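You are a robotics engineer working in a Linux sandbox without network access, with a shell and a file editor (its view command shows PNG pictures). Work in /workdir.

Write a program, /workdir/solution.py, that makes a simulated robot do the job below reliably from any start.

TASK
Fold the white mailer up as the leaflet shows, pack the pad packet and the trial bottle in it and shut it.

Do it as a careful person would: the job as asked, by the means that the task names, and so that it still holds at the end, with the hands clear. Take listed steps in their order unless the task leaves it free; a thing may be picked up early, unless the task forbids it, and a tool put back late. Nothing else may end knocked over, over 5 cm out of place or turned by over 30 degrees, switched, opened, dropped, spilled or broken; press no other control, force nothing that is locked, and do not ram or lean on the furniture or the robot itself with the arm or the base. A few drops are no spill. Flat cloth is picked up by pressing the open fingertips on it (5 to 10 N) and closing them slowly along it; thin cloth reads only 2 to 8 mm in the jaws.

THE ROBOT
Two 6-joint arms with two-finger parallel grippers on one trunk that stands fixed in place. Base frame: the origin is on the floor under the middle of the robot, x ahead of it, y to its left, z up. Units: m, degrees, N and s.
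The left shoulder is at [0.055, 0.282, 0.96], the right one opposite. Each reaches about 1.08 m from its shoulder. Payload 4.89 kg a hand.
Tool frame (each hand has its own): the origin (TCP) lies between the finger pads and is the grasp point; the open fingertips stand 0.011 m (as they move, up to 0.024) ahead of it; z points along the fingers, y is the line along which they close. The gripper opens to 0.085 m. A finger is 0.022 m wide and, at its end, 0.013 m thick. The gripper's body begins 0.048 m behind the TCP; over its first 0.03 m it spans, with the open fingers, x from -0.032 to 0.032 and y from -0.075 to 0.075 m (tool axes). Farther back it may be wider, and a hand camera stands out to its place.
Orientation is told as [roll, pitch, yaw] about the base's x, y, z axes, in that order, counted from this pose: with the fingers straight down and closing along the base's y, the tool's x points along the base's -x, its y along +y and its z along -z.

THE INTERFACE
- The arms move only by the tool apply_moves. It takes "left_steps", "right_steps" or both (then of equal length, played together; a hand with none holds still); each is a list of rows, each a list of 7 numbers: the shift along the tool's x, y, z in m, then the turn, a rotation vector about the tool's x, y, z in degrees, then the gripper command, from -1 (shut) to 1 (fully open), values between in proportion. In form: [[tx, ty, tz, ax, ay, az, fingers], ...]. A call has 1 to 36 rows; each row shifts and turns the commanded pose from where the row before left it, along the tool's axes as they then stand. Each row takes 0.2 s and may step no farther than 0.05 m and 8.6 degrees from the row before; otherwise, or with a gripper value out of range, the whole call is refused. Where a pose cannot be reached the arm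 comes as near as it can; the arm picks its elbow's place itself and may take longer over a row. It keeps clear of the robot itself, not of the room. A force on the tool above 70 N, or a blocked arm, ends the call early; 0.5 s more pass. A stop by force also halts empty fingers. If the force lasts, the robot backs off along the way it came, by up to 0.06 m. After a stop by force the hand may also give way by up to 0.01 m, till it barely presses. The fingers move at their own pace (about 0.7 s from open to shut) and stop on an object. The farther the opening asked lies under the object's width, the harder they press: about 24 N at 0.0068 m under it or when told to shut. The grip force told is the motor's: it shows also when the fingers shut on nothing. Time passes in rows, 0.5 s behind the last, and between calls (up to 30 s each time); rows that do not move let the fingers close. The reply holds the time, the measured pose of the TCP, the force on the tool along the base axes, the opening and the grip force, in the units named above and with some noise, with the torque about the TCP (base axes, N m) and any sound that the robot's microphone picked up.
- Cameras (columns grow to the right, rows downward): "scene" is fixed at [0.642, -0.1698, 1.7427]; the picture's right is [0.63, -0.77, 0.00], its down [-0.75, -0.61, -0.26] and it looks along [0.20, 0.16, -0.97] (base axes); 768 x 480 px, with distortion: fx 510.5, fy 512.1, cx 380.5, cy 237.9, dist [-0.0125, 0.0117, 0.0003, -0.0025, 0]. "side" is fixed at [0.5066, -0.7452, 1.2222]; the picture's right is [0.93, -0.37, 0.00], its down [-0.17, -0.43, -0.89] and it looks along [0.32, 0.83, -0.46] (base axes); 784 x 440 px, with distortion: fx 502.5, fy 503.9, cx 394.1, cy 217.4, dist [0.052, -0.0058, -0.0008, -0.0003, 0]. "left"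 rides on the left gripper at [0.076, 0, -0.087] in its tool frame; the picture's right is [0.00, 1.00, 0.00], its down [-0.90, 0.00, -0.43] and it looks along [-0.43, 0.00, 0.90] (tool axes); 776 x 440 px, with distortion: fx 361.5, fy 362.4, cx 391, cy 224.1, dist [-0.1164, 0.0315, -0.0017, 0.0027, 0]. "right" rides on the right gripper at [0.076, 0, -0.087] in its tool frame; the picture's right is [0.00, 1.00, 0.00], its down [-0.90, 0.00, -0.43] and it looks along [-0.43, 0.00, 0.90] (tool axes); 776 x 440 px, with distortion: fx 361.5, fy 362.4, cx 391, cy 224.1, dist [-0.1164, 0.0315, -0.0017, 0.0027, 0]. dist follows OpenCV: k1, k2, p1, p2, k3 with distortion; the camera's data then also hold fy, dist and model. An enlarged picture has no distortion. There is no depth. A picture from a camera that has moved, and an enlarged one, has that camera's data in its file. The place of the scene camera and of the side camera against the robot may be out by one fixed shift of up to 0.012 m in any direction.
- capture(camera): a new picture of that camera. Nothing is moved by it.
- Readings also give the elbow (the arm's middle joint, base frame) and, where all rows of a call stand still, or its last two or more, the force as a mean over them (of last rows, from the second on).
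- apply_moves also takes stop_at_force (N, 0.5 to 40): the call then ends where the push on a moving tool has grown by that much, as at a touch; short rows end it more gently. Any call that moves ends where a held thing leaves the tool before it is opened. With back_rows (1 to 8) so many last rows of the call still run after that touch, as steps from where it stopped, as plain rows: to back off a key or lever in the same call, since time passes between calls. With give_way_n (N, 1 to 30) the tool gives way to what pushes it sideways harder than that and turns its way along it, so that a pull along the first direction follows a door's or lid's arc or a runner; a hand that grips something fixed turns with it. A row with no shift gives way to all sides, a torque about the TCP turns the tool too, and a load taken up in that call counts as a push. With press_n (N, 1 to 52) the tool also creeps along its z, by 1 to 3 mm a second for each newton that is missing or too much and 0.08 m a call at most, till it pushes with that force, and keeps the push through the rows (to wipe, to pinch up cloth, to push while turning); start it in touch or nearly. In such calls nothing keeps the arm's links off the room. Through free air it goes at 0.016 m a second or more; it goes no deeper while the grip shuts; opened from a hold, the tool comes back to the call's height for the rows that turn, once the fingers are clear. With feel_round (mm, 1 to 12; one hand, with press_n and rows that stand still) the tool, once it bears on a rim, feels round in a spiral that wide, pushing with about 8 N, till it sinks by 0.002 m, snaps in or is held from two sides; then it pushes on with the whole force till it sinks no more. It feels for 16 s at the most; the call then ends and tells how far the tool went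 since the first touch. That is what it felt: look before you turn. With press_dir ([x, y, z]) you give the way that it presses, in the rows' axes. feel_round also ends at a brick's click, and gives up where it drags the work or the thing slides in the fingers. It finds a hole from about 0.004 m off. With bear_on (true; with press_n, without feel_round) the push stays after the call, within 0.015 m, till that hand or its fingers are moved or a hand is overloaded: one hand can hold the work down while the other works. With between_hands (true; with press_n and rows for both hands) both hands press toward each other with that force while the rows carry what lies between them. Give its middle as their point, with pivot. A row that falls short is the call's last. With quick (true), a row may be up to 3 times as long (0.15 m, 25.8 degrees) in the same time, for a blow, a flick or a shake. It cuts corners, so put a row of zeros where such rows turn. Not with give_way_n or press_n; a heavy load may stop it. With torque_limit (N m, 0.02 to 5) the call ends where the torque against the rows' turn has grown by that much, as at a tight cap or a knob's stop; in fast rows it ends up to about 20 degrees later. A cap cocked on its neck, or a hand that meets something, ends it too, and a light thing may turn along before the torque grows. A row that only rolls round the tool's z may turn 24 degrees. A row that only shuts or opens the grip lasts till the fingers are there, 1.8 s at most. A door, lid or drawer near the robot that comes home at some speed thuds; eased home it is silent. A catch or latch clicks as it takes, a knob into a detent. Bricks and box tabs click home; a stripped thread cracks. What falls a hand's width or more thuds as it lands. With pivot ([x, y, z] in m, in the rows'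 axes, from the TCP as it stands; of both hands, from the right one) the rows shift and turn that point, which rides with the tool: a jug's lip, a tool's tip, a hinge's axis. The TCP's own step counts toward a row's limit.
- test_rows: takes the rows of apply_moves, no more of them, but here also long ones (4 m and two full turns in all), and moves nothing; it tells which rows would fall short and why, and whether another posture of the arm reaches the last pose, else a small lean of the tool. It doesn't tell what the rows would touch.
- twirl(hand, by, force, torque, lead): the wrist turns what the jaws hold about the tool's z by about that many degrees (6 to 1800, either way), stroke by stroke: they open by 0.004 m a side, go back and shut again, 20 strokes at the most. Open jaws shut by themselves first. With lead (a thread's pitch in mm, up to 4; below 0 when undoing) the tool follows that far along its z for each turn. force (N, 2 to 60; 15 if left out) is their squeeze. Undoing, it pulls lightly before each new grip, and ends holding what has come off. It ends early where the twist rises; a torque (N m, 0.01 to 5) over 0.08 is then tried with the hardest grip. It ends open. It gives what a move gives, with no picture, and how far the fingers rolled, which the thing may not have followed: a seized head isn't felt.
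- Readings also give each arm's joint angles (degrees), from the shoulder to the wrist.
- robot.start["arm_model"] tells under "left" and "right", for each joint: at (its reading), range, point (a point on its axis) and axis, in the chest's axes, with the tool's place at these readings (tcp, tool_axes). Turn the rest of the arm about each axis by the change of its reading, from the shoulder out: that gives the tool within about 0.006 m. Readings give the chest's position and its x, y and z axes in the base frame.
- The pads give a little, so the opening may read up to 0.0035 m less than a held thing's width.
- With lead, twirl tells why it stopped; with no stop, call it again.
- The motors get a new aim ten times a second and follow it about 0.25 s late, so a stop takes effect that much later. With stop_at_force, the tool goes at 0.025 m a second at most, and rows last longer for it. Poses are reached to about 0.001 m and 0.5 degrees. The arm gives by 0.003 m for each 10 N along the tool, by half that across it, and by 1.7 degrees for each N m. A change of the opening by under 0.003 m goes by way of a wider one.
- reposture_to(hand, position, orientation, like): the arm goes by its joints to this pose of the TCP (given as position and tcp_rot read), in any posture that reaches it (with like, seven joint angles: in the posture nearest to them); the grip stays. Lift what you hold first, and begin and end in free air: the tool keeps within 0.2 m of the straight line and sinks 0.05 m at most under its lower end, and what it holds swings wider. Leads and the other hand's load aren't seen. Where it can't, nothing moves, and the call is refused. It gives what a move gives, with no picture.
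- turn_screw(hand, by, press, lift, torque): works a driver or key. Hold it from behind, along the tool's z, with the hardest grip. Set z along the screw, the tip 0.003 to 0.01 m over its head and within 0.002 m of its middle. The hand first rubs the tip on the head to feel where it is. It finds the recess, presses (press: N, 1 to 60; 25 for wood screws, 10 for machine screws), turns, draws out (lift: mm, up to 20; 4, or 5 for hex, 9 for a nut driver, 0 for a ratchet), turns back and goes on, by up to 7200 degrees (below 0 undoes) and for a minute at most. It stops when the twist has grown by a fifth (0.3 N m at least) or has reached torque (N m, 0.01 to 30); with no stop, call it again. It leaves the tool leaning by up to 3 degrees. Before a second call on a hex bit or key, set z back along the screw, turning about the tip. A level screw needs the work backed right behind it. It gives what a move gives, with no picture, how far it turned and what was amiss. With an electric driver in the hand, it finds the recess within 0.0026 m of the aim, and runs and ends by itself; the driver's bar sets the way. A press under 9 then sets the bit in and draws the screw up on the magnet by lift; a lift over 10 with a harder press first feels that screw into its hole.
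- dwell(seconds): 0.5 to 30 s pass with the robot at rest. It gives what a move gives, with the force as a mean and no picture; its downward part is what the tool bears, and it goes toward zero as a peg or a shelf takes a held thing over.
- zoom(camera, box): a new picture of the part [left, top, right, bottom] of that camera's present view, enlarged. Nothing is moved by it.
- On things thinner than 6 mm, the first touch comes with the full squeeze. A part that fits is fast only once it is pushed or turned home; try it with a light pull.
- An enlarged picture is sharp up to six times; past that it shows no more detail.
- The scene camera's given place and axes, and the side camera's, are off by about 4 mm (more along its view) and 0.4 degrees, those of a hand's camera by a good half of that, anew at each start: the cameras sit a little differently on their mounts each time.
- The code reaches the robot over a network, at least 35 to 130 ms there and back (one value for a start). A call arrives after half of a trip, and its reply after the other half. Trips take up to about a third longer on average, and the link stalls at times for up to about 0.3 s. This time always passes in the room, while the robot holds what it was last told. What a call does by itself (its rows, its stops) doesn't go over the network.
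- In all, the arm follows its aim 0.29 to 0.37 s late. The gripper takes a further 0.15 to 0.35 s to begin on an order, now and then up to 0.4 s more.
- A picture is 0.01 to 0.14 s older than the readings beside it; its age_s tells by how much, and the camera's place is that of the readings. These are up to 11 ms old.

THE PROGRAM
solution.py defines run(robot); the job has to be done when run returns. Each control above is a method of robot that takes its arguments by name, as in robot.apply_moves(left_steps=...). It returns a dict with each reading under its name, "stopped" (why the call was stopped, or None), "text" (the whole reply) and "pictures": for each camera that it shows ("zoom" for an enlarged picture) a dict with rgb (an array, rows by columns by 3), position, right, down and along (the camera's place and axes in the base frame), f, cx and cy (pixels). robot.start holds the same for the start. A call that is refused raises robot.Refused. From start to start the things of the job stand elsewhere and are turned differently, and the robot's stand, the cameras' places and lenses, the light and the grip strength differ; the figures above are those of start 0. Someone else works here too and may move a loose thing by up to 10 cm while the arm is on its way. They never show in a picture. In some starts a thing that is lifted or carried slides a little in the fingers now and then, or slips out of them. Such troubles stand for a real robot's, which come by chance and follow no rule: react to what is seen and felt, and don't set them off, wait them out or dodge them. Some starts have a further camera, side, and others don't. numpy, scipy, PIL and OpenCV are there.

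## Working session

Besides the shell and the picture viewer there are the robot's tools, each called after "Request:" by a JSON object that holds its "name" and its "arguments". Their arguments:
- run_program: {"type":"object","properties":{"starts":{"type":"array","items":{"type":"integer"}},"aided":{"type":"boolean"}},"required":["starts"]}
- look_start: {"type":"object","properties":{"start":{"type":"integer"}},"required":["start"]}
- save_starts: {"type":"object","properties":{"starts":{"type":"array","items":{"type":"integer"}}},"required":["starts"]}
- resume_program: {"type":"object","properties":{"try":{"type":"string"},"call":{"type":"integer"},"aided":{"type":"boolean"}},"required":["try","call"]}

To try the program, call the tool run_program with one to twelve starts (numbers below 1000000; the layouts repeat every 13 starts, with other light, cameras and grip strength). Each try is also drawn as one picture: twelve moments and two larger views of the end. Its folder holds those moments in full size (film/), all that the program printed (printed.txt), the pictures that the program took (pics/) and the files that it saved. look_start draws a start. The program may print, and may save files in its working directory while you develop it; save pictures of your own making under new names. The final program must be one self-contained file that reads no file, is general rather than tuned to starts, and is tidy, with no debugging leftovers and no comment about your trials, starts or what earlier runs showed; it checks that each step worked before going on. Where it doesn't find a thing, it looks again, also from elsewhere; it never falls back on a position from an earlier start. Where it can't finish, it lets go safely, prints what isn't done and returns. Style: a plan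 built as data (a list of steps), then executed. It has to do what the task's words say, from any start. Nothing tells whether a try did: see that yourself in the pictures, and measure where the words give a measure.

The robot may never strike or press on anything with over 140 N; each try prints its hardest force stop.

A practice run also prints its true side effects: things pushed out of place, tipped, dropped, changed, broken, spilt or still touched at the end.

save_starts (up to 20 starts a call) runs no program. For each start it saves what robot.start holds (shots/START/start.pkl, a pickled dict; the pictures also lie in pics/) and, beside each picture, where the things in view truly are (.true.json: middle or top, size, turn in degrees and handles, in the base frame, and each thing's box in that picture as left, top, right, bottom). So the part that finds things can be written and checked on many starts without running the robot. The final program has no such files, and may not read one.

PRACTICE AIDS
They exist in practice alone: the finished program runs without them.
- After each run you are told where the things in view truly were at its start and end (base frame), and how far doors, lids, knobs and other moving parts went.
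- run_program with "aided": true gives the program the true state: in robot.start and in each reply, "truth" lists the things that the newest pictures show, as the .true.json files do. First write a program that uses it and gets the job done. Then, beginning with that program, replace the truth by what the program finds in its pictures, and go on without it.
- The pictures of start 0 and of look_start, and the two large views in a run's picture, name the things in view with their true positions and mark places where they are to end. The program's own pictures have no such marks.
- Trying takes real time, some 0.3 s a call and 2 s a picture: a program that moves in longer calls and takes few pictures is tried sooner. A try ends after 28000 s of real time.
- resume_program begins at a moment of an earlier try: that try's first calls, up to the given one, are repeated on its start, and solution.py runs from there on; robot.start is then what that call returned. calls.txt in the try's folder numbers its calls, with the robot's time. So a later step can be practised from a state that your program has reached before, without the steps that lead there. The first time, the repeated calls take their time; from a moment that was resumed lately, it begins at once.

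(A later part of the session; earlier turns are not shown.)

```bash
cd /workdir && sed -n 1,400p src/f_job.py
```

```text
# ---------------------------------------------------------------- the job

PLACE_SPREAD = {"x": 12, "y": 12, "yaw": 4}
MOUNT_SPREAD = {(camera, i): (shift if i < 3 else tilt) for i in range(6)
                for camera, shift, tilt in (("scene", 8, 0.4), ("left", 3, 0.25), ("right", 3, 0.25))}
ROUGH_SPREAD = {**PLACE_SPREAD, **MOUNT_SPREAD, "z": 10}
TIPPED = 16
TIPPING_DEPTH, FARTHEST = 12, 765


def require(condition, complaint):
    if not condition:
        raise Trouble(complaint)


class Job:
    """The steps of the job. The state holds what is known of the mailer and the cameras."""

    def __init__(self, robot):
        self.arms = Arms(robot)
        self.state = {"x": 0, "y": 0, "z": TABLE_GUESS, "yaw": 0}
        self.bench = None
        self.holder = None
        self.goods = {}

    @property
    def box(self):
        return frame_of(self.state)

    @property
    def edge(self):
        return self.bench.point((0, -WORK_DEPTH, 0))

    @property
    def standing_depth(self):
        """How far from the edge the box is to stand: well on the table, and where the arms reach round it."""
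        return np.clip(FARTHEST - self.edge[0], 76, 95)

    # Looking

    def overview(self, x=480):
        """Draw both hands back out of the scene camera's view, and take pictures."""
        room = Frame(x, 0, self.state["z"], -90)
        self.arms.together({hand: [self.aloft(hand), room.pose((s * 420, 0, 320), width=FULL_OPENING)]
                            for hand, s in SIDE.items()})
        return self.arms.capture("scene", *SIDE)

    def aloft(self, hand, pose=None):
        """A pose (else the hand's own) lifted above all that stands on the table, and kept in reach."""
        pose = pose or self.arms.aim[hand]
        out = from_shoulder(hand, pose.point)
        pose = pose.moved(-unit(out) * max(0, np.linalg.norm(out) - 835))
        return pose.raised(max(0, self.state["z"] + 255 - pose.point[2]))

    def locate(self, pictures, spread, yaws):
        """Update the mailer's place from pictures, also trying other places in case it has moved.
        Once it has walls, some are in shade or hidden by a hand, and less of its outline shows."""
        guesses = [{**self.state, name: self.state[name] + change}
                   for name in spread if name in PANELS for change in (10, -10)]
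        if self.holder:
            sure, enough = 0.55, 0.25
            places = ({**self.state, "y": self.state["y"] + slide} for slide in (-15, 15, -35, 35))
        else:
            sure, enough = (0.6, 0.38) if self.state.get("front wall") else (0.75, 0.5)
            places = (search_mailer(picture, self.state, yaws) for picture in pictures)
        state, fit = fit_mailer(pictures, self.state, spread)
        guesses = chain(guesses, places)
        while fit < sure and (guess := next(guesses, None)):
            other, other_fit = fit_mailer(pictures, guess, spread, (16, 12, 8, 5, 2.5, 1.5))
            if other_fit > fit + 0.05:
                state, fit = other, other_fit
        if fit >= enough:
            self.state = state
        return fit >= enough

    def look(self, *hands, hinges=(), v=0, spread=PLACE_SPREAD):
        """Find the mailer anew with the scene camera and these hands' cameras; gives the pictures."""
        spread = {**spread, **{name: 8 for name in hinges}}
        if self.holder:
            self.follow_pinch()
            spread.update({"x": 0.2, "yaw": 1})
        for v in (v, -70 - v):
            self.arms.together({hand: [watch_pose(self.box if self.state.get("front wall") else self.bench, hand, v)]
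                                for hand in hands})
            pictures = self.arms.capture("scene", *hands)
            if self.locate(pictures, spread, self.state["yaw"] + span(-60, 60, 3)):
                return pictures
        raise Trouble("the mailer is not seen in the shape it should have")

    def follow_pinch(self):
        """Bring the mailer's place in line with the hand that holds its front wall."""
        pinch = self.arms.measured(self.holder)
        shift = self.box.way(0, self.box.local(pinch.point + pinch.axes[:, 2] * fingertip_lead(0))[1] + HALF_DEPTH, 0)
        self.state["x"] += shift[0]
        self.state["y"] += shift[1]

    def survey(self):
        """Find the blank and the table's edge."""
        for x in (480, 600):
            pictures = self.overview(x)
            if self.locate(pictures, ROUGH_SPREAD, span(-180, 177, 3)):
                if self.find_bench(pictures):
                    return
        raise Trouble("the blank or the table's edge is not seen")

    def find_bench(self, pictures):
        """Set the frame in which the blank is to lie, with its front wall out over the table's edge."""
        edge = find_edge(pictures, self.state)
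        if edge:
            self.bench = Frame(edge[0] + WORK_DEPTH, 0, self.state["z"], edge[1] - 90)
        return bool(edge)

    def calibrate(self):
        """Feel the table's height, then fit the cameras' mounting errors to several views of the blank.
        That counts only if the blank has lain still meanwhile."""
        arms = self.arms
        views = [lambda hand: self.bench.pose((SIDE[hand] * 160, 20, 130), width=FULL_OPENING),
                 lambda hand: self.bench.pose((SIDE[hand] * 330, -80, 320), width=FULL_OPENING),
                 lambda hand: watch_pose(self.bench, hand, 60)]
        for _ in range(3):
            self.look(*SIDE, spread=ROUGH_SPREAD)
            self.feel_table()
            before, pictures = self.state, []
            for view in views:
                arms.together({hand: [view(hand)] for hand in SIDE})
                pictures += arms.capture(*SIDE) + (arms.capture("scene") if view is views[1] else [])
            self.state = {key: value for key, value in before.items() if key not in MOUNT_SPREAD}
            if self.locate(pictures, {**PLACE_SPREAD, **MOUNT_SPREAD}, [self.state["yaw"]]):
                latest = fit_mailer(pictures[-2:], self.state, PLACE_SPREAD)[0]
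                if shift_between(before, self.state) < 8 and shift_between(latest, self.state) < 3:
                    require(self.find_bench(pictures[-2:]) or self.find_bench(pictures), "the table's edge is lost")
                    return
            self.state = before
        raise Trouble("the views of the blank do not agree")

    def feel_table(self):
        """Set the table's height by a light touch on the blank."""
        arms = self.arms
        hand = "left" if self.bench.local(self.box.point(BALANCE_POINT))[0] < 0 else "right"
        spots = [spot for spot in self.box.point(pressing_spots()) if self.bench.local(spot)[1] > 50 - WORK_DEPTH]
        spot = min(spots, key=lambda spot: reach_of(hand, spot))
        touch = self.bench.pose(self.bench.local(spot), camera=outward(hand))
        arms.move(hand, touch.raised(60), touch.raised(12))
        for _ in range(4):
            arms.move(hand, *[arms.aim[hand]] * 12, press_n=5)
            if arms.force(hand)[2] > 2:
                self.state["z"] += (arms.measured(hand).point - touch.point)[2] - CARD
                arms.move(hand, touch.raised(130))
                return
        raise Trouble("the table is not felt under the blank")

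    # The things to be packed

    def find(self, name):
        """Look for a thing on the table, from other places too if need be; gives the pictures that show it."""
        for x in (480, 600):
            pictures = self.overview(x)
            for picture in pictures:
                seen = find_goods(picture, self.state)
                if name in seen:
                    self.goods[name] = seen[name]
                    return pictures
        return None

    def hand_for(self, name):
        return "left" if self.goods[name].origin[1] > self.box.origin[1] else "right"

    def grasp_way(self, name):
        """The fingers' direction for a grasp: straight down, or leaning out where that is too far."""
        out = from_shoulder(self.hand_for(name), self.goods[name].origin)
        lean = np.clip((np.linalg.norm(out) - 880) / 4.5, 0, 30)
        return sin(lean) * unit(out) - cos(lean) * UP

    def pick(self, name):
        """Grasp a thing across its middle and lift it; gives the hand and the pose it grasped in.
        The fingers open only a little wider than the thing: then their tips stand below its top
        before they close, and feel it if it has moved."""
        arms, opening = self.arms, GOODS[name][1] + 15
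        for _ in range(6):
            hand, thing = self.hand_for(name), self.goods[name]
            grasp = self.grasp_pose(name)
            arms.move(hand, self.aloft(hand), self.aloft(hand, grasp).opened(FULL_OPENING),
                      grasp.raised(60).opened(FULL_OPENING))
            seen = find_goods(arms.capture(hand)[0], self.state)
            if name not in seen:
                require(self.find(name), f"the {name} is not seen")
                continue
            self.goods[name] = seen[name]
            if np.linalg.norm(seen[name].origin - thing.origin) > 20:
                continue
            grasp = self.grasp_pose(name)
            arms.move(hand, grasp.raised(20).opened(opening), step=15)
            blocked = arms.move(hand, grasp.opened(opening), step=3, stop_at_force=5)
            if not blocked and arms.force(hand)[2] < 4:
                arms.grip(hand, 0)
                arms.move(hand, grasp.raised(25).opened(0))
                if self.holds(hand, name):
                    return hand, grasp
                self.lower(hand, grasp)
                arms.grip(hand, opening)
        raise Trouble(f"the {name} is not grasped")

    def grasp_pose(self, name):
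        """Across a thing, toward the end that will lie at the front: that keeps the hand off the lid."""
        thing = self.goods[name]
        camera = min((1, 0, 0), (-1, 0, 0), key=lambda end: thing.way(*end)[0])
        tip = UP * GRIP_HEIGHT + vec(*camera) * GRIP_OFFSET
        return thing.pose(tip, self.grasp_way(name) @ thing.axes, camera, GOODS[name][1])

    def holds(self, hand, name):
        return abs(self.arms.width(hand) - GOODS[name][1]) < 5

    def lower(self, hand, pose):
        """Lower a held thing to the pose or until it touches; gives how far above the pose it ends."""
        self.arms.move(hand, pose.raised(-1).opened(0), step=5, stop_at_force=5)
        return self.arms.measured(hand).point[2] - pose.point[2]

    def release(self, hand, name):
        self.arms.grip(hand, GOODS[name][1] + 6)
        self.arms.move(hand, self.arms.aim[hand].raised(110), step=25)

    def in_the_way(self, name):
        place = self.goods[name].origin
        return (abs(self.bench.local(place)[0]) < 340 or self.grasp_way(name)[2] > -1
                or np.linalg.norm(place - self.box.point(BALANCE_POINT)) < 320)

    def put_aside(self, name):
        """Move a thing to a free spot at the side if it is in the way of the blank or hard to reach."""
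        for _ in range(5):
            pictures = self.find(name)
            require(pictures, f"the {name} is not seen")
            if not self.in_the_way(name):
                return
            spot = self.free_spot(name, pictures)
            hand, grasp = self.pick(name)
            thing = self.goods[name]
            spot = Frame(*spot, thing.yaw + wrap(2 * (self.bench.yaw + 90 - thing.yaw)) / 2)
            pose = thing.carried(grasp, spot).opened(0)
            self.arms.move(hand, grasp.raised(35).opened(0), pose.raised(35), step=30)
            self.lower(hand, pose)
            self.release(hand, name)
        raise Trouble(f"the {name} is still in the way")

    def free_spot(self, name, pictures):
        """The nearest spot of bare table on the thing's side that is out of the way and easy to reach."""
        hand, place = self.hand_for(name), self.goods[name].origin
        bare = np.max([picture.from_above(picture.brown, self.state["z"], self.state) for picture in pictures], 0)
        cv2.circle(bare, tuple(int(i) for i in (place[:2] - MAP_CORNER)[::-1] / MAP_CELL), 70 // MAP_CELL, 1, -1)
        room = cv2.distanceTransform((cv2.medianBlur(bare, 5) > 0.5).astype(np.uint8), cv2.DIST_L2, 5) * MAP_CELL
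        spots = [self.bench.point((SIDE[hand] * u, v, 0)) for u in range(380, 520, 20) for v in range(40, 260, 20)]
        spots = [spot for spot in spots if room[tuple(((spot[:2] - MAP_CORNER) / MAP_CELL).astype(int))] > 75
                 and reach_of(hand, spot) < 860 and np.linalg.norm(spot - self.box.point(BALANCE_POINT)) > 345]
        require(spots, f"there is no free spot for the {name}")
        return min(spots, key=lambda spot: np.linalg.norm(spot - place))

    def filled_halves(self):
        """The halves of the open box in which something lies, each named by the hand on its side."""
        _, *pictures = self.look(*SIDE, hinges=["back wall"])
        return [OTHER[picture.camera] for picture in pictures
                if detail_inside(picture, self.state, OTHER[picture.camera]) > 0.055]

    def pack(self, name):
        """Carry a thing into the open box until it is seen there, or has gone from the table into it."""
        before = filled = self.filled_halves()
        laid = False
        for attempt in range(6):
            seen = self.find(name)
            if laid and not seen:
                return
            if not seen or np.linalg.norm(self.goods[name].origin - self.box.origin) < 210:
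                if not self.clear_from_box(name):
                    require(attempt and filled, f"the {name} is not seen")
                    return
            elif self.grasp_way(name)[2] > -1:
                self.put_aside(name)
            laid = self.carry_in(name, filled)
            filled = self.filled_halves()
            if len(filled) > len(before):
                return
        raise Trouble(f"the {name} does not go into the box")

    def clear_from_box(self, name):
        """Draw the box away from a thing that may lie close by it, put the thing aside and bring the box
        back. Tell whether the thing was there."""
        hand = OTHER[self.hand_for(name)]
        self.shift_box(hand, SIDE[hand] * 110)
        seen = self.find(name)
        if seen:
            self.put_aside(name)
        self.shift_box(hand, 0)
        return bool(seen)

    def carry_in(self, name, filled):
        """Lay a thing from front to back in a free half of the box, and tell whether that went well.
        If it has slid in the fingers or catches, put it back on the table."""
        arms, width = self.arms, GOODS[name][1]
        hand, grasp = self.pick(name)
        s, slide = SIDE[OTHER[hand] if filled == [hand] else hand], 0

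        def over_box(height, ahead=0, aside=0):
            tip = (s * (61 - width / 2), 1.5 - GRIP_OFFSET + slide, CARD + GRIP_HEIGHT + width / 2 * sin(9))
            pose = self.box.pose(tip, (s * sin(9), 0, -cos(9)), width=width).opened(0)
            return pose.moved(self.box.way(SIDE[hand] * aside, -ahead, height))

        arms.move(hand, grasp.raised(30).opened(0), over_box(30, 20, 220), step=30)
        before = self.state
        self.look(OTHER[hand], hinges=["back wall"])
        if shift_between(before, self.state) < 7:
            self.state = before
        slide = self.slide_in_hand(hand, name)
        if slide is not None:
            way_in = [over_box(76, 20, 190), over_box(76, 20), over_box(76)]
            arms.move(hand, *way_in, step=30)
            if self.holds(hand, name) and self.lower(hand, over_box(0)) < GOODS_HEIGHT + 5:
                self.release(hand, name)
                return True
            arms.move(hand, *way_in[::-1], step=30)
        if self.holds(hand, name):
            arms.move(hand, grasp.raised(45).opened(0), step=30)
            self.lower(hand, grasp)
        self.release(hand, name)
        return False

    def slide_in_hand(self, hand, name):
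        """How far a held thing sits off its place toward the hand's camera; None if far off, tilted or lost."""
        near, far = held_ends(*self.arms.capture(hand), self.state, self.arms.measured(hand))
        slide = near + GRIP_OFFSET - GOODS[name][0] / 2
        if self.holds(hand, name) and abs(slide) < 8 and abs(near + far - GOODS[name][0]) < 9:
            return slide if abs(slide) > 2.5 else 0
        return None

    def shift_box(self, hand, u):
        """Slide the open box by a side wall until it stands square, that far along the table's edge."""
        self.steady_box(hand)
        place = Frame(*self.bench.point((u, self.standing_depth - WORK_DEPTH, 0)), self.bench.yaw)
        self.arms.move(hand, self.box.carried(self.arms.aim[hand], place), step=10, bend=3)
        self.state.update({"x": place.origin[0], "y": place.origin[1], "yaw": place.yaw})
        self.let_go(hand)

    def centre_box(self):
        """Bring the box back if it no longer stands square and within reach of both hands."""
        for _ in range(3):
            self.look(*SIDE, hinges=["back wall"])
            u, v, _ = self.bench.local(self.box.origin)
            if (abs(u) < 35 and abs(v + WORK_DEPTH - self.standing_depth) < 15
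                    and abs(wrap(self.box.yaw - self.bench.yaw)) < 7):
                return
            self.shift_box("left" if u < 0 else "right", 0)
        raise Trouble("the box does not come to stand square")

    # The blank

    def align(self):
        """Drag the blank until it lies square, with its front wall out over the table's edge."""
        arms, bench = self.arms, self.bench
        for _ in range(12):
            self.look(*SIDE)
            u, v, _ = bench.local(self.box.origin)
            if abs(u) < 25 and abs(v) < 6 and abs(wrap(self.box.yaw - bench.yaw)) < 2.5:
                return
            paths = plan_drag(self.box, bench, [thing.origin for thing in self.goods.values()])
            require(paths, "the blank lies where it can't be dragged")
            line = paths[1] - paths[0]
            poses = {hand: [bench.pose((tip.real, tip.imag, -4), camera=vec(way.real, way.imag, 0) * SIDE[hand])
                            for tip, way in zip(path, line)] for hand, path in zip(SIDE, paths)}
            arms.together({hand: [poses[hand][0].raised(60), poses[hand][0].raised(10)] for hand in SIDE})
            arms.together({hand: poses[hand][:1] for hand in SIDE}, step=4)
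            arms.together(poses, step=30)
            arms.together({hand: [poses[hand][-1].raised(60)] for hand in SIDE})
        raise Trouble("the blank does not come to lie square")

    def pinch_front_wall(self):
        """The right hand takes the flat front wall where it sticks out over the edge."""
        arms = self.arms
        for _ in range(3):
            self.align()
            pinch = front_wall_pose(self.box, "right", elevation=20).opened(56)
            ready = pinch.moved(self.box.way(0, -60, 0))
            arms.move("right", ready.raised(100), ready)
            arms.move("right", pinch, step=20)
            if 0.8 < arms.grip("right", 0) < 4:
                return
            arms.grip("right", 56)
            arms.move("right", ready, ready.raised(100))
        raise Trouble("the front wall is not grasped")

    def raise_walls(self):
        """Roll the base over onto the pinned lid and back. That creases the back wall, which then
        stands by itself, and leaves the front wall upright in the right hand."""
        arms, box = self.arms, self.box
        pin = box.pose((-62, 195, 3), (0.6, 0.12, -1), outward("left"), offset=(6, 0, -5))
        arms.move("left", pin.raised(60), pin.raised(8))
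        arms.move("left", pin, step=4)
        over = [front_wall_pose(box, "right", roll, min(88, 20 + 0.75 * roll)) for roll in span(0, 135, 5.5)]
        arms.move("right", *over[:21])
        arms.move("left", pin.raised(30), pin.moved(box.way(-220, -40, 85)))
        arms.move("right", *over[21:], *[front_wall_pose(box, "right", roll, 88) for roll in span(135, 147, 2)])
        arms.wait(30)
        arms.move("right", *[front_wall_pose(box, "right", roll, np.interp(roll, (0, 70, 120), (90, 50, 88)))
                             for roll in span(147, 0, 5)])
```

```bash
cd /workdir && sed -n 401,740p src/f_job.py
```

```text
        self.rest_box("right")
        self.holder = "right"
        self.state.update({"front wall": 90, "back wall": 68})
        self.look("left", hinges=["back wall"])
        require(self.state["back wall"] > 50, "the back wall does not stand")

    def rest_box(self, hand):
        """Set the height of the hand on the front wall so that the base lies level, without being pressed."""
        arms = self.arms
        for _ in range(8):
            arms.wait(0.5)
            excess = arms.force(hand)[2] - 2
            if abs(excess) < 1:
                break
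            arms.move(hand, arms.aim[hand].raised(np.clip(excess / STIFFNESS, -1, 4)))
        arms.move(hand, arms.aim[hand].raised(1.5))
        self.check_pinch(hand)

    def check_pinch(self, hand):
        require(0.8 < self.arms.width(hand) < 4, "the front wall has slipped out of the fingers")

    def stays_folded(self, hand, folded, sprung, v=0):
        """Look (from that far behind the middle) whether hinges stand as folded rather than as sprung back."""
        self.state.update(folded)
        _, picture = self.look(hand, hinges=["back wall"], v=v)
        if paper_share(picture, self.state, sprung, self.edge[0]) < 0.5:
            return True
        self.state.update(sprung)
        return False

    def fold_back_ear(self, hand):
        """Sweep the ear far round, so that it springs back to square."""
        arms, s = self.arms, SIDE[hand]
        for _ in range(2):
            box = self.box
            behind = back_ear_pose(box, hand, 0).moved(box.way(0, 28, 0))
            beside = behind.moved(box.way(s * 40, 0, 0))
            arms.move(hand, beside.moved(box.way(s * 50, -40, 160)), beside.raised(100), beside, behind)
            arms.move(hand, *[back_ear_pose(box, hand, angle) for angle in span(0, 163, 10)], step=15)
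            arms.move(hand, *[back_ear_pose(box, hand, angle) for angle in span(163, 70, 12)],
                      back_ear_pose(box, hand, 70).backed(60), step=20)
            arms.move(hand, standing_lid_pose(box, hand, 100, 185))
            if self.stays_folded(hand, {f"{hand} back ear": 84, "back wall": 80}, {f"{hand} back ear": 10}):
                return
        raise Trouble(f"the {hand} back ear does not stay folded")

    def fold_front_ear(self, hand):
        """Sweep the ear far round, so that it springs back to square."""
        arms = self.arms
        for _ in range(2):
            box = self.box
            arms.move(hand, front_ear_pose(box, hand, -20).raised(110),
                      *[front_ear_pose(box, hand, angle) for angle in span(-20, 163, 12)])
            arms.move(hand, *[front_ear_pose(box, hand, angle) for angle in span(163, 110, 12)],
                      front_ear_pose(box, hand, 110).raised(90), step=20)
            arms.move(hand, arms.aim[hand].moved(box.way(SIDE[hand] * 110, 0, 40)))
            if self.stays_folded(hand, {f"{hand} front ear": 85}, {f"{hand} front ear": 10}):
                return
        raise Trouble(f"the {hand} front ear does not stay folded")

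    def slide_box(self, hand, depth):
        """The hand that holds the front wall slides the box until its middle is that far from the edge."""
        shift = self.bench.way(0, depth - WORK_DEPTH - self.bench.local(self.box.origin)[1], 0)
        self.arms.move(hand, self.arms.aim[hand].moved(shift), step=6)
        self.check_pinch(hand)
        self.follow_pinch()

    def stand_box(self, hand):
        self.slide_box(hand, self.standing_depth)
        self.let_go(hand)

    def fold_side(self, hand):
        """Fold and lock a side wall. The box is tipped forward over the table's edge meanwhile: the lid's
        weight then keeps the back wall upright, and the back ear low enough to fit under the wall's top."""
        arms, holder = self.arms, OTHER[hand]
        walls = [f"{hand} {name}" for name in ("outer wall", "wall top", "inner wall", "front ear", "back ear")]
        tipping = [turn(self.bench.way(1, 0, 0), angle) for angle in span(0, TIPPED, 2)]
        self.look(hand, hinges=["back wall"])
        for tries_left in (2, 1, 0):
            level = arms.aim[holder]
            arms.move(holder, *[level.swung(self.edge, rotation) for rotation in tipping])
            box = self.box.swung(self.edge, tipping[-1])
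            self.nudge_lid(box, hand)
            self.raise_side(box, hand)
            clicked = self.lock_side(box, hand)
            arms.move(holder, *[level.swung(self.edge, rotation) for rotation in tipping[::-1]])
            self.check_pinch(holder)
            stands = self.stays_folded(hand, dict.fromkeys(walls, 90), dict(zip(walls, (50, 35, 60))))
            if stands and (clicked or not tries_left):
                return
        raise Trouble(f"the {hand} side wall springs open")

    def nudge_lid(self, box, hand):
        """Push the standing lid forward, against the friction in the back wall's crease."""
        def finger(angle, u):
            return standing_lid_pose(box, hand, angle, u)

        self.arms.move(hand, finger(90, 200), finger(60, 185), finger(60, 120))
        self.arms.move(hand, finger(97, 120), step=15)
        self.arms.move(hand, finger(70, 120), finger(70, 200), step=20)
        self.state["back wall"] = 86

    def raise_side(self, box, hand):
        """Lift a side panel from under its corner, and catch it upright between the open fingers."""
        arms = self.arms

        def finger(*values):
            return inner_finger_pose(box, hand, *values)

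        under = finger(245, -24, 48, 0, -47, 0.45)
        arms.move(hand, under.raised(150), under.raised(45))
        require(not arms.move(hand, under, step=6, stop_at_force=8), "the table's edge is in the way")
        arms.move(hand, finger(202, -24, 48, 0, -47, 0.45), step=20)
        arms.move(hand, finger(200, -10, 48, 0, -46, 0.45), finger(198, 16, 48, 0, -43, 0.3),
                  finger(194, 38, 48, 0, -28, 0.1), finger(182, 58, 45, 0), step=8)
        arms.move(hand, *[finger(178 - 0.6 * w, 62 + 0.55 * w, 45 + w / 5.6, w) for w in span(0, 56, 7)], step=12)
        arms.move(hand, finger(115, 103, 55, 56), finger(85, 104, 55, 56),
                  outer_finger_pose(box, hand, 50, 55, 56), step=8)

    def lock_side(self, box, hand):
        """Fold the inner wall down over the ears, close the fingers on the double wall and drag it down.
        Tell whether its tabs clicked home."""
        arms = self.arms
        arms.heard = ""
        for values in ((56, 80, 48), (56, 63, 30), (58, 50, 12), (62, 42, 0)):
            arms.move(hand, astride_pose(box, hand, *values), step=5, bend=5)
        arms.move(hand, outer_finger_pose(box, hand, 42, 0, 30), outer_finger_pose(box, hand, 13, 0, 30), step=8)
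        squeeze = outer_finger_pose(box, hand, 13, 0, RIDGE).opened(3)
        arms.move(hand, *[outer_finger_pose(box, hand, 13, 0, w) for w in (24, 20, 16, 13, 10)], *[squeeze] * 3)
        squeeze = squeeze.moved(box.way(arms.force(hand) @ box.way(1, 0, 0) / STIFFNESS, 0, 0))
        arms.move(hand, squeeze, squeeze.backed(-16), squeeze.backed(-9), step=2)
        self.let_go(hand)
        return "click" in arms.heard

    def hand_over(self, giver):
        """The other hand takes over the front wall."""
        arms, taker = self.arms, OTHER[giver]
        pinch = front_wall_pose(self.box, taker, u=48).opened(30)
        arms.move(taker, pinch.backed(90).moved(self.box.way(SIDE[taker] * 80, 0, 40)), pinch.backed(70))
        arms.move(taker, pinch, step=20)
        arms.grip(taker, 0)
        self.check_pinch(taker)
        self.let_go(giver)
        self.holder = taker
        self.look(giver, hinges=["back wall"])

    def let_go(self, hand):
        """Open a pinch on a wall and draw the hand up and out to the side."""
        arms = self.arms
        arms.grip(hand, 30)
        if hand == self.holder:
            self.holder = None
        arms.move(hand, arms.aim[hand].backed(30), step=10)
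        require(np.linalg.norm(arms.force(hand)) < 4, "the fingers are caught in the box")
        clear = arms.aim[hand].backed(50)
        arms.move(hand, clear, clear.moved(self.box.way(SIDE[hand] * 120, 0, 60)))

    # The lid

    def lid(self, angle=None):
        """The lid raised by that angle, or else standing in line with the back wall."""
        standing = 179 - self.state["back wall"]
        angle = standing if angle is None else angle
        return Lid(self.box, angle, np.interp(angle, (55, standing), (89, self.state["back wall"])))

    def steady_box(self, hand):
        """Take hold of that hand's side wall."""
        arms, s = self.arms, SIDE[hand]
        for _ in range(3):
            self.look(*SIDE, hinges=["back wall"])
            hold = self.box.pose((s * 83, -22, 42), (0, sin(30), -cos(30)), width=RIDGE).opened(30)
            arms.move(hand, hold.backed(60).moved(self.box.way(s * 100, -20, 70)), hold.backed(45))
            if not arms.move(hand, hold, step=5, stop_at_force=6) and 4 < arms.grip(hand, 2) < 10:
                return
            self.let_go(hand)
        raise Trouble(f"the {hand} side wall is not grasped")

    def crease_wing(self, hand):
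        """Sweep a wing of the standing lid round, so that it stays half folded."""
        arms, wing = self.arms, f"{hand} wing"
        for _ in range(2):
            self.look(hand, hinges=["back wall"])
            sweep = [self.lid().wing_pose(hand, fold) for fold in (*span(-25, 115, 10), *span(115, 55, 12))]
            arms.move(hand, sweep[0].backed(90))
            arms.move(hand, *sweep, sweep[-1].backed(90), step=20)
            if self.stays_folded(hand, {wing: 58}, {wing: 0}, -70):
                return
        raise Trouble(f"the {wing} does not stay folded")

    def take_lid(self):
        """The right hand folds its wing flat and pinches it to the lid."""
        arms = self.arms
        for _ in range(3):
            lid = self.lid()
            ready = lid.pinch_pose("right", 36, 125, 90, 6)
            arms.move("right", ready.backed(60), ready)
            arms.move("right", lid.pinch_pose("right", 36, 70, 62, 3), lid.pinch_pose("right", 36), step=10)
            arms.move("right", *[lid.pinch_pose("right", width) for width in (30, 24, 18, 13, 9, 5.5)])
            if 3 < arms.grip("right", 0) < 8:
                return
            arms.grip("right", 36)
            arms.move("right", ready, ready.backed(60), step=15)
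            self.look("right", hinges=["back wall"])
        raise Trouble("the lid and its right wing are not grasped")

    def swing_lid(self, first, last, left_pose=None):
        """The right hand swings the lid, while the left hand keeps its pose on it if it has one."""
        lids = [self.lid(angle) for angle in span(first, last, 3)]
        routes = {"right": [lid.pinch_pose("right").opened(0) for lid in lids]}
        if left_pose:
            routes["left"] = [left_pose(lid) for lid in lids]
        self.arms.together(routes)
        require(3 < self.arms.width("right") < 8, "the lid has slipped out of the fingers")

    def stands_as(self, angle, folded, sprung):
        """Look from above, with the lid raised by angle, that a flap of it does not stand out as sprung."""
        self.arms.move("left", self.aloft("left"), self.box.pose((-45, 0, 255), camera=outward("left"), width=60))
        self.state.update({"lid": 180 - angle - self.state["back wall"], "right wing": 90, **folded})
        return paper_share(*self.arms.capture("left"), self.state, sprung, self.edge[0]) < 0.5

    def tuck_wings(self):
        """Hold the left wing folded in until the lowered lid has both wings inside the side walls."""
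        arms, lid = self.arms, self.lid()
        sweep = [lid.wing_pose("left", fold, 30, 72) for fold in span(20, 100, 10)]
        for _ in range(3):
            arms.move("left", sweep[0].backed(70))
            arms.move("left", *sweep, step=20)
            self.swing_lid(lid.angle, LID_HALFWAY, lambda lid: lid.wing_pose("left", 100, 30, 72))
            arms.move("left", *[arms.aim["left"].backed(distance) for distance in (7, 14, 20, 80)])
            if self.stands_as(LID_HALFWAY, {"left wing": 88}, {"left wing": 55}):
                return
            arms.move("left", watch_pose(self.box, "left"))
            self.swing_lid(LID_HALFWAY, lid.angle)
        raise Trouble("the left wing does not go in")

    def crease_flap(self):
        """Sweep the flap round, so that it stays half folded."""
        arms, lid = self.arms, self.lid(LID_HALFWAY)
        sweep = [lid.flap_pose("left", fold) for fold in (*span(-15, 118, 8), *span(118, 55, 12))]
        arms.move("left", sweep[0].raised(50))
        arms.move("left", *sweep, sweep[-1].raised(70), step=15)

    def release_lid(self):
        """Crease the lid's hinge so that it rests half open, and let go of it."""
        arms, lid = self.arms, self.lid(LID_RESTING)
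        self.swing_lid(LID_HALFWAY, LID_AJAR)
        self.swing_lid(LID_AJAR, LID_RESTING)
        arms.move("right", *[lid.pinch_pose("right", width) for width in (9, 13, 18, 24, 30, 36, 36)])
        clear = lid.pinch_pose("right", 36, 125, 100)
        arms.move("right", lid.pinch_pose("right", 36, 85, 72), clear, clear.backed(60), step=12)
        self.state.update({"back wall": 89, "lid": 91 - LID_RESTING, "flap": 62})

    def spread_wing(self):
        """Reach in under the lid and push the right wing, which the pinch has folded too far, out to its wall."""
        arms = self.arms
        self.see_lid()
        inside, spread = (self.box.pose((u, -22, 92), (sin(12), cos(12), -0.2), (-sin(20), 0, cos(20)))
                          for u in (35, 66))
        before = inside.backed(90)
        aside = before.moved(self.box.way(-170, 0, 110))
        arms.move("left", aside, before)
        arms.move("left", inside, step=20)
        arms.move("left", spread, step=5)
        arms.move("left", inside, before, step=20)
        arms.move("left", aside)

    def see_lid(self):
        """Find the box and its half open lid; gives the angle by which that is raised."""
        self.look(*SIDE, hinges=["lid", "flap"])
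        require(35 < 91 - self.state["lid"] < 68, "the lid does not rest half open")
        require(self.state["flap"] > 25, "the flap does not stay folded")
        return 91 - self.state["lid"]

    def tuck_flap(self):
        """The right hand pinches the flap under and lowers the lid until it is inside the front wall.
        The left hand meanwhile keeps the box from sliding back."""
        arms = self.arms
        for _ in range(3):
            angle = self.see_lid()
            backing = backing_pose(self.box, "left")
            behind = backing.moved(self.box.way(0, 10, 0))
            aside = behind.moved(self.box.way(-110, -15, 60))
            folds = span(self.state["flap"] - 12, FLAP_UNDER, 12)
            angles = np.interp(folds, (folds[0], 80), (angle + 2, min(angle, LID_HALFWAY)))
            pinch = [self.lid(angle).ridge_pose("right", fold) for angle, fold in zip(angles, folds)]
            arms.move("left", aside)
            arms.move("left", behind, step=20)
            arms.move("left", backing, step=5)
            arms.move("right", pinch[0].raised(50))
            arms.move("right", *[pose for pose in pinch for _ in range(2)], step=15)
            lids = [self.lid(angle) for angle in span(angles[-1], LID_AJAR, 3)]
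            landed = arms.move("right", *[lid.ridge_pose("right", FLAP_UNDER) for lid in lids], stop_at_force=7)
            if not landed:
                arms.move("right", *[lids[-1].press_pose("right", width) for width in (38, 44, 50, 56, 62, 68, 68)])
            arms.move("left", behind, aside, watch_pose(self.box, "left"))
            self.state.update({"lid": 91 - LID_AJAR, "flap": 100})
            if not landed and paper_share(*arms.capture("right"), self.state, {"flap": 60}, self.edge[0]) < 0.5:
                return
            clear = self.lid(65).press_pose("right")
            arms.move("right", clear, clear.backed(70), step=10)
            self.state.update({"lid": 91 - LID_HALFWAY, "flap": 65})
        raise Trouble("the flap does not go in")

    def press_lid(self):
        """Press the lid down until it stays shut."""
        arms = self.arms
        for first in (LID_AJAR, LID_HALFWAY, LID_HALFWAY):
            presses = [self.lid(angle).press_pose("right") for angle in span(first, -2, 3)]
            arms.move("right", presses[0])
            arms.move("right", *presses, stop_at_force=12)
            arms.move("right", arms.aim["right"].backed(120), step=20)
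            if self.is_shut():
                return
        raise Trouble("the lid does not stay down")

    def is_shut(self):
        """Look that the lid lies down and that none of its flaps stands out."""
        self.state.update({"back wall": 90, "lid": 90, "flap": 90})
        _, *pictures = self.look(*SIDE)
        return all(paper_share(picture, self.state, sprung, self.edge[0]) < 0.5 for picture in pictures
                   for sprung in ({"lid": 70}, {"flap": 30}, {f"{picture.camera} wing": 0}))

    def withdraw(self):
        self.overview()

    def give_up(self):
        """Put down whatever is held, and take the hands away."""
        arms, holder = self.arms, self.holder
        for hand in SIDE:
            if hand != holder:
                if arms.aim[hand].width == 0 and arms.width(hand) > 30:
                    self.lower(hand, arms.aim[hand].raised(self.state["z"] - arms.aim[hand].point[2]))
                arms.grip(hand, min(arms.width(hand) + 15, FULL_OPENING))
                arms.move(hand, arms.aim[hand].backed(80), step=15)
        if holder:
            arms.move(holder, front_wall_pose(self.box, holder).raised(2), step=6, bend=2)
            self.stand_box(holder)
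        self.withdraw()
```

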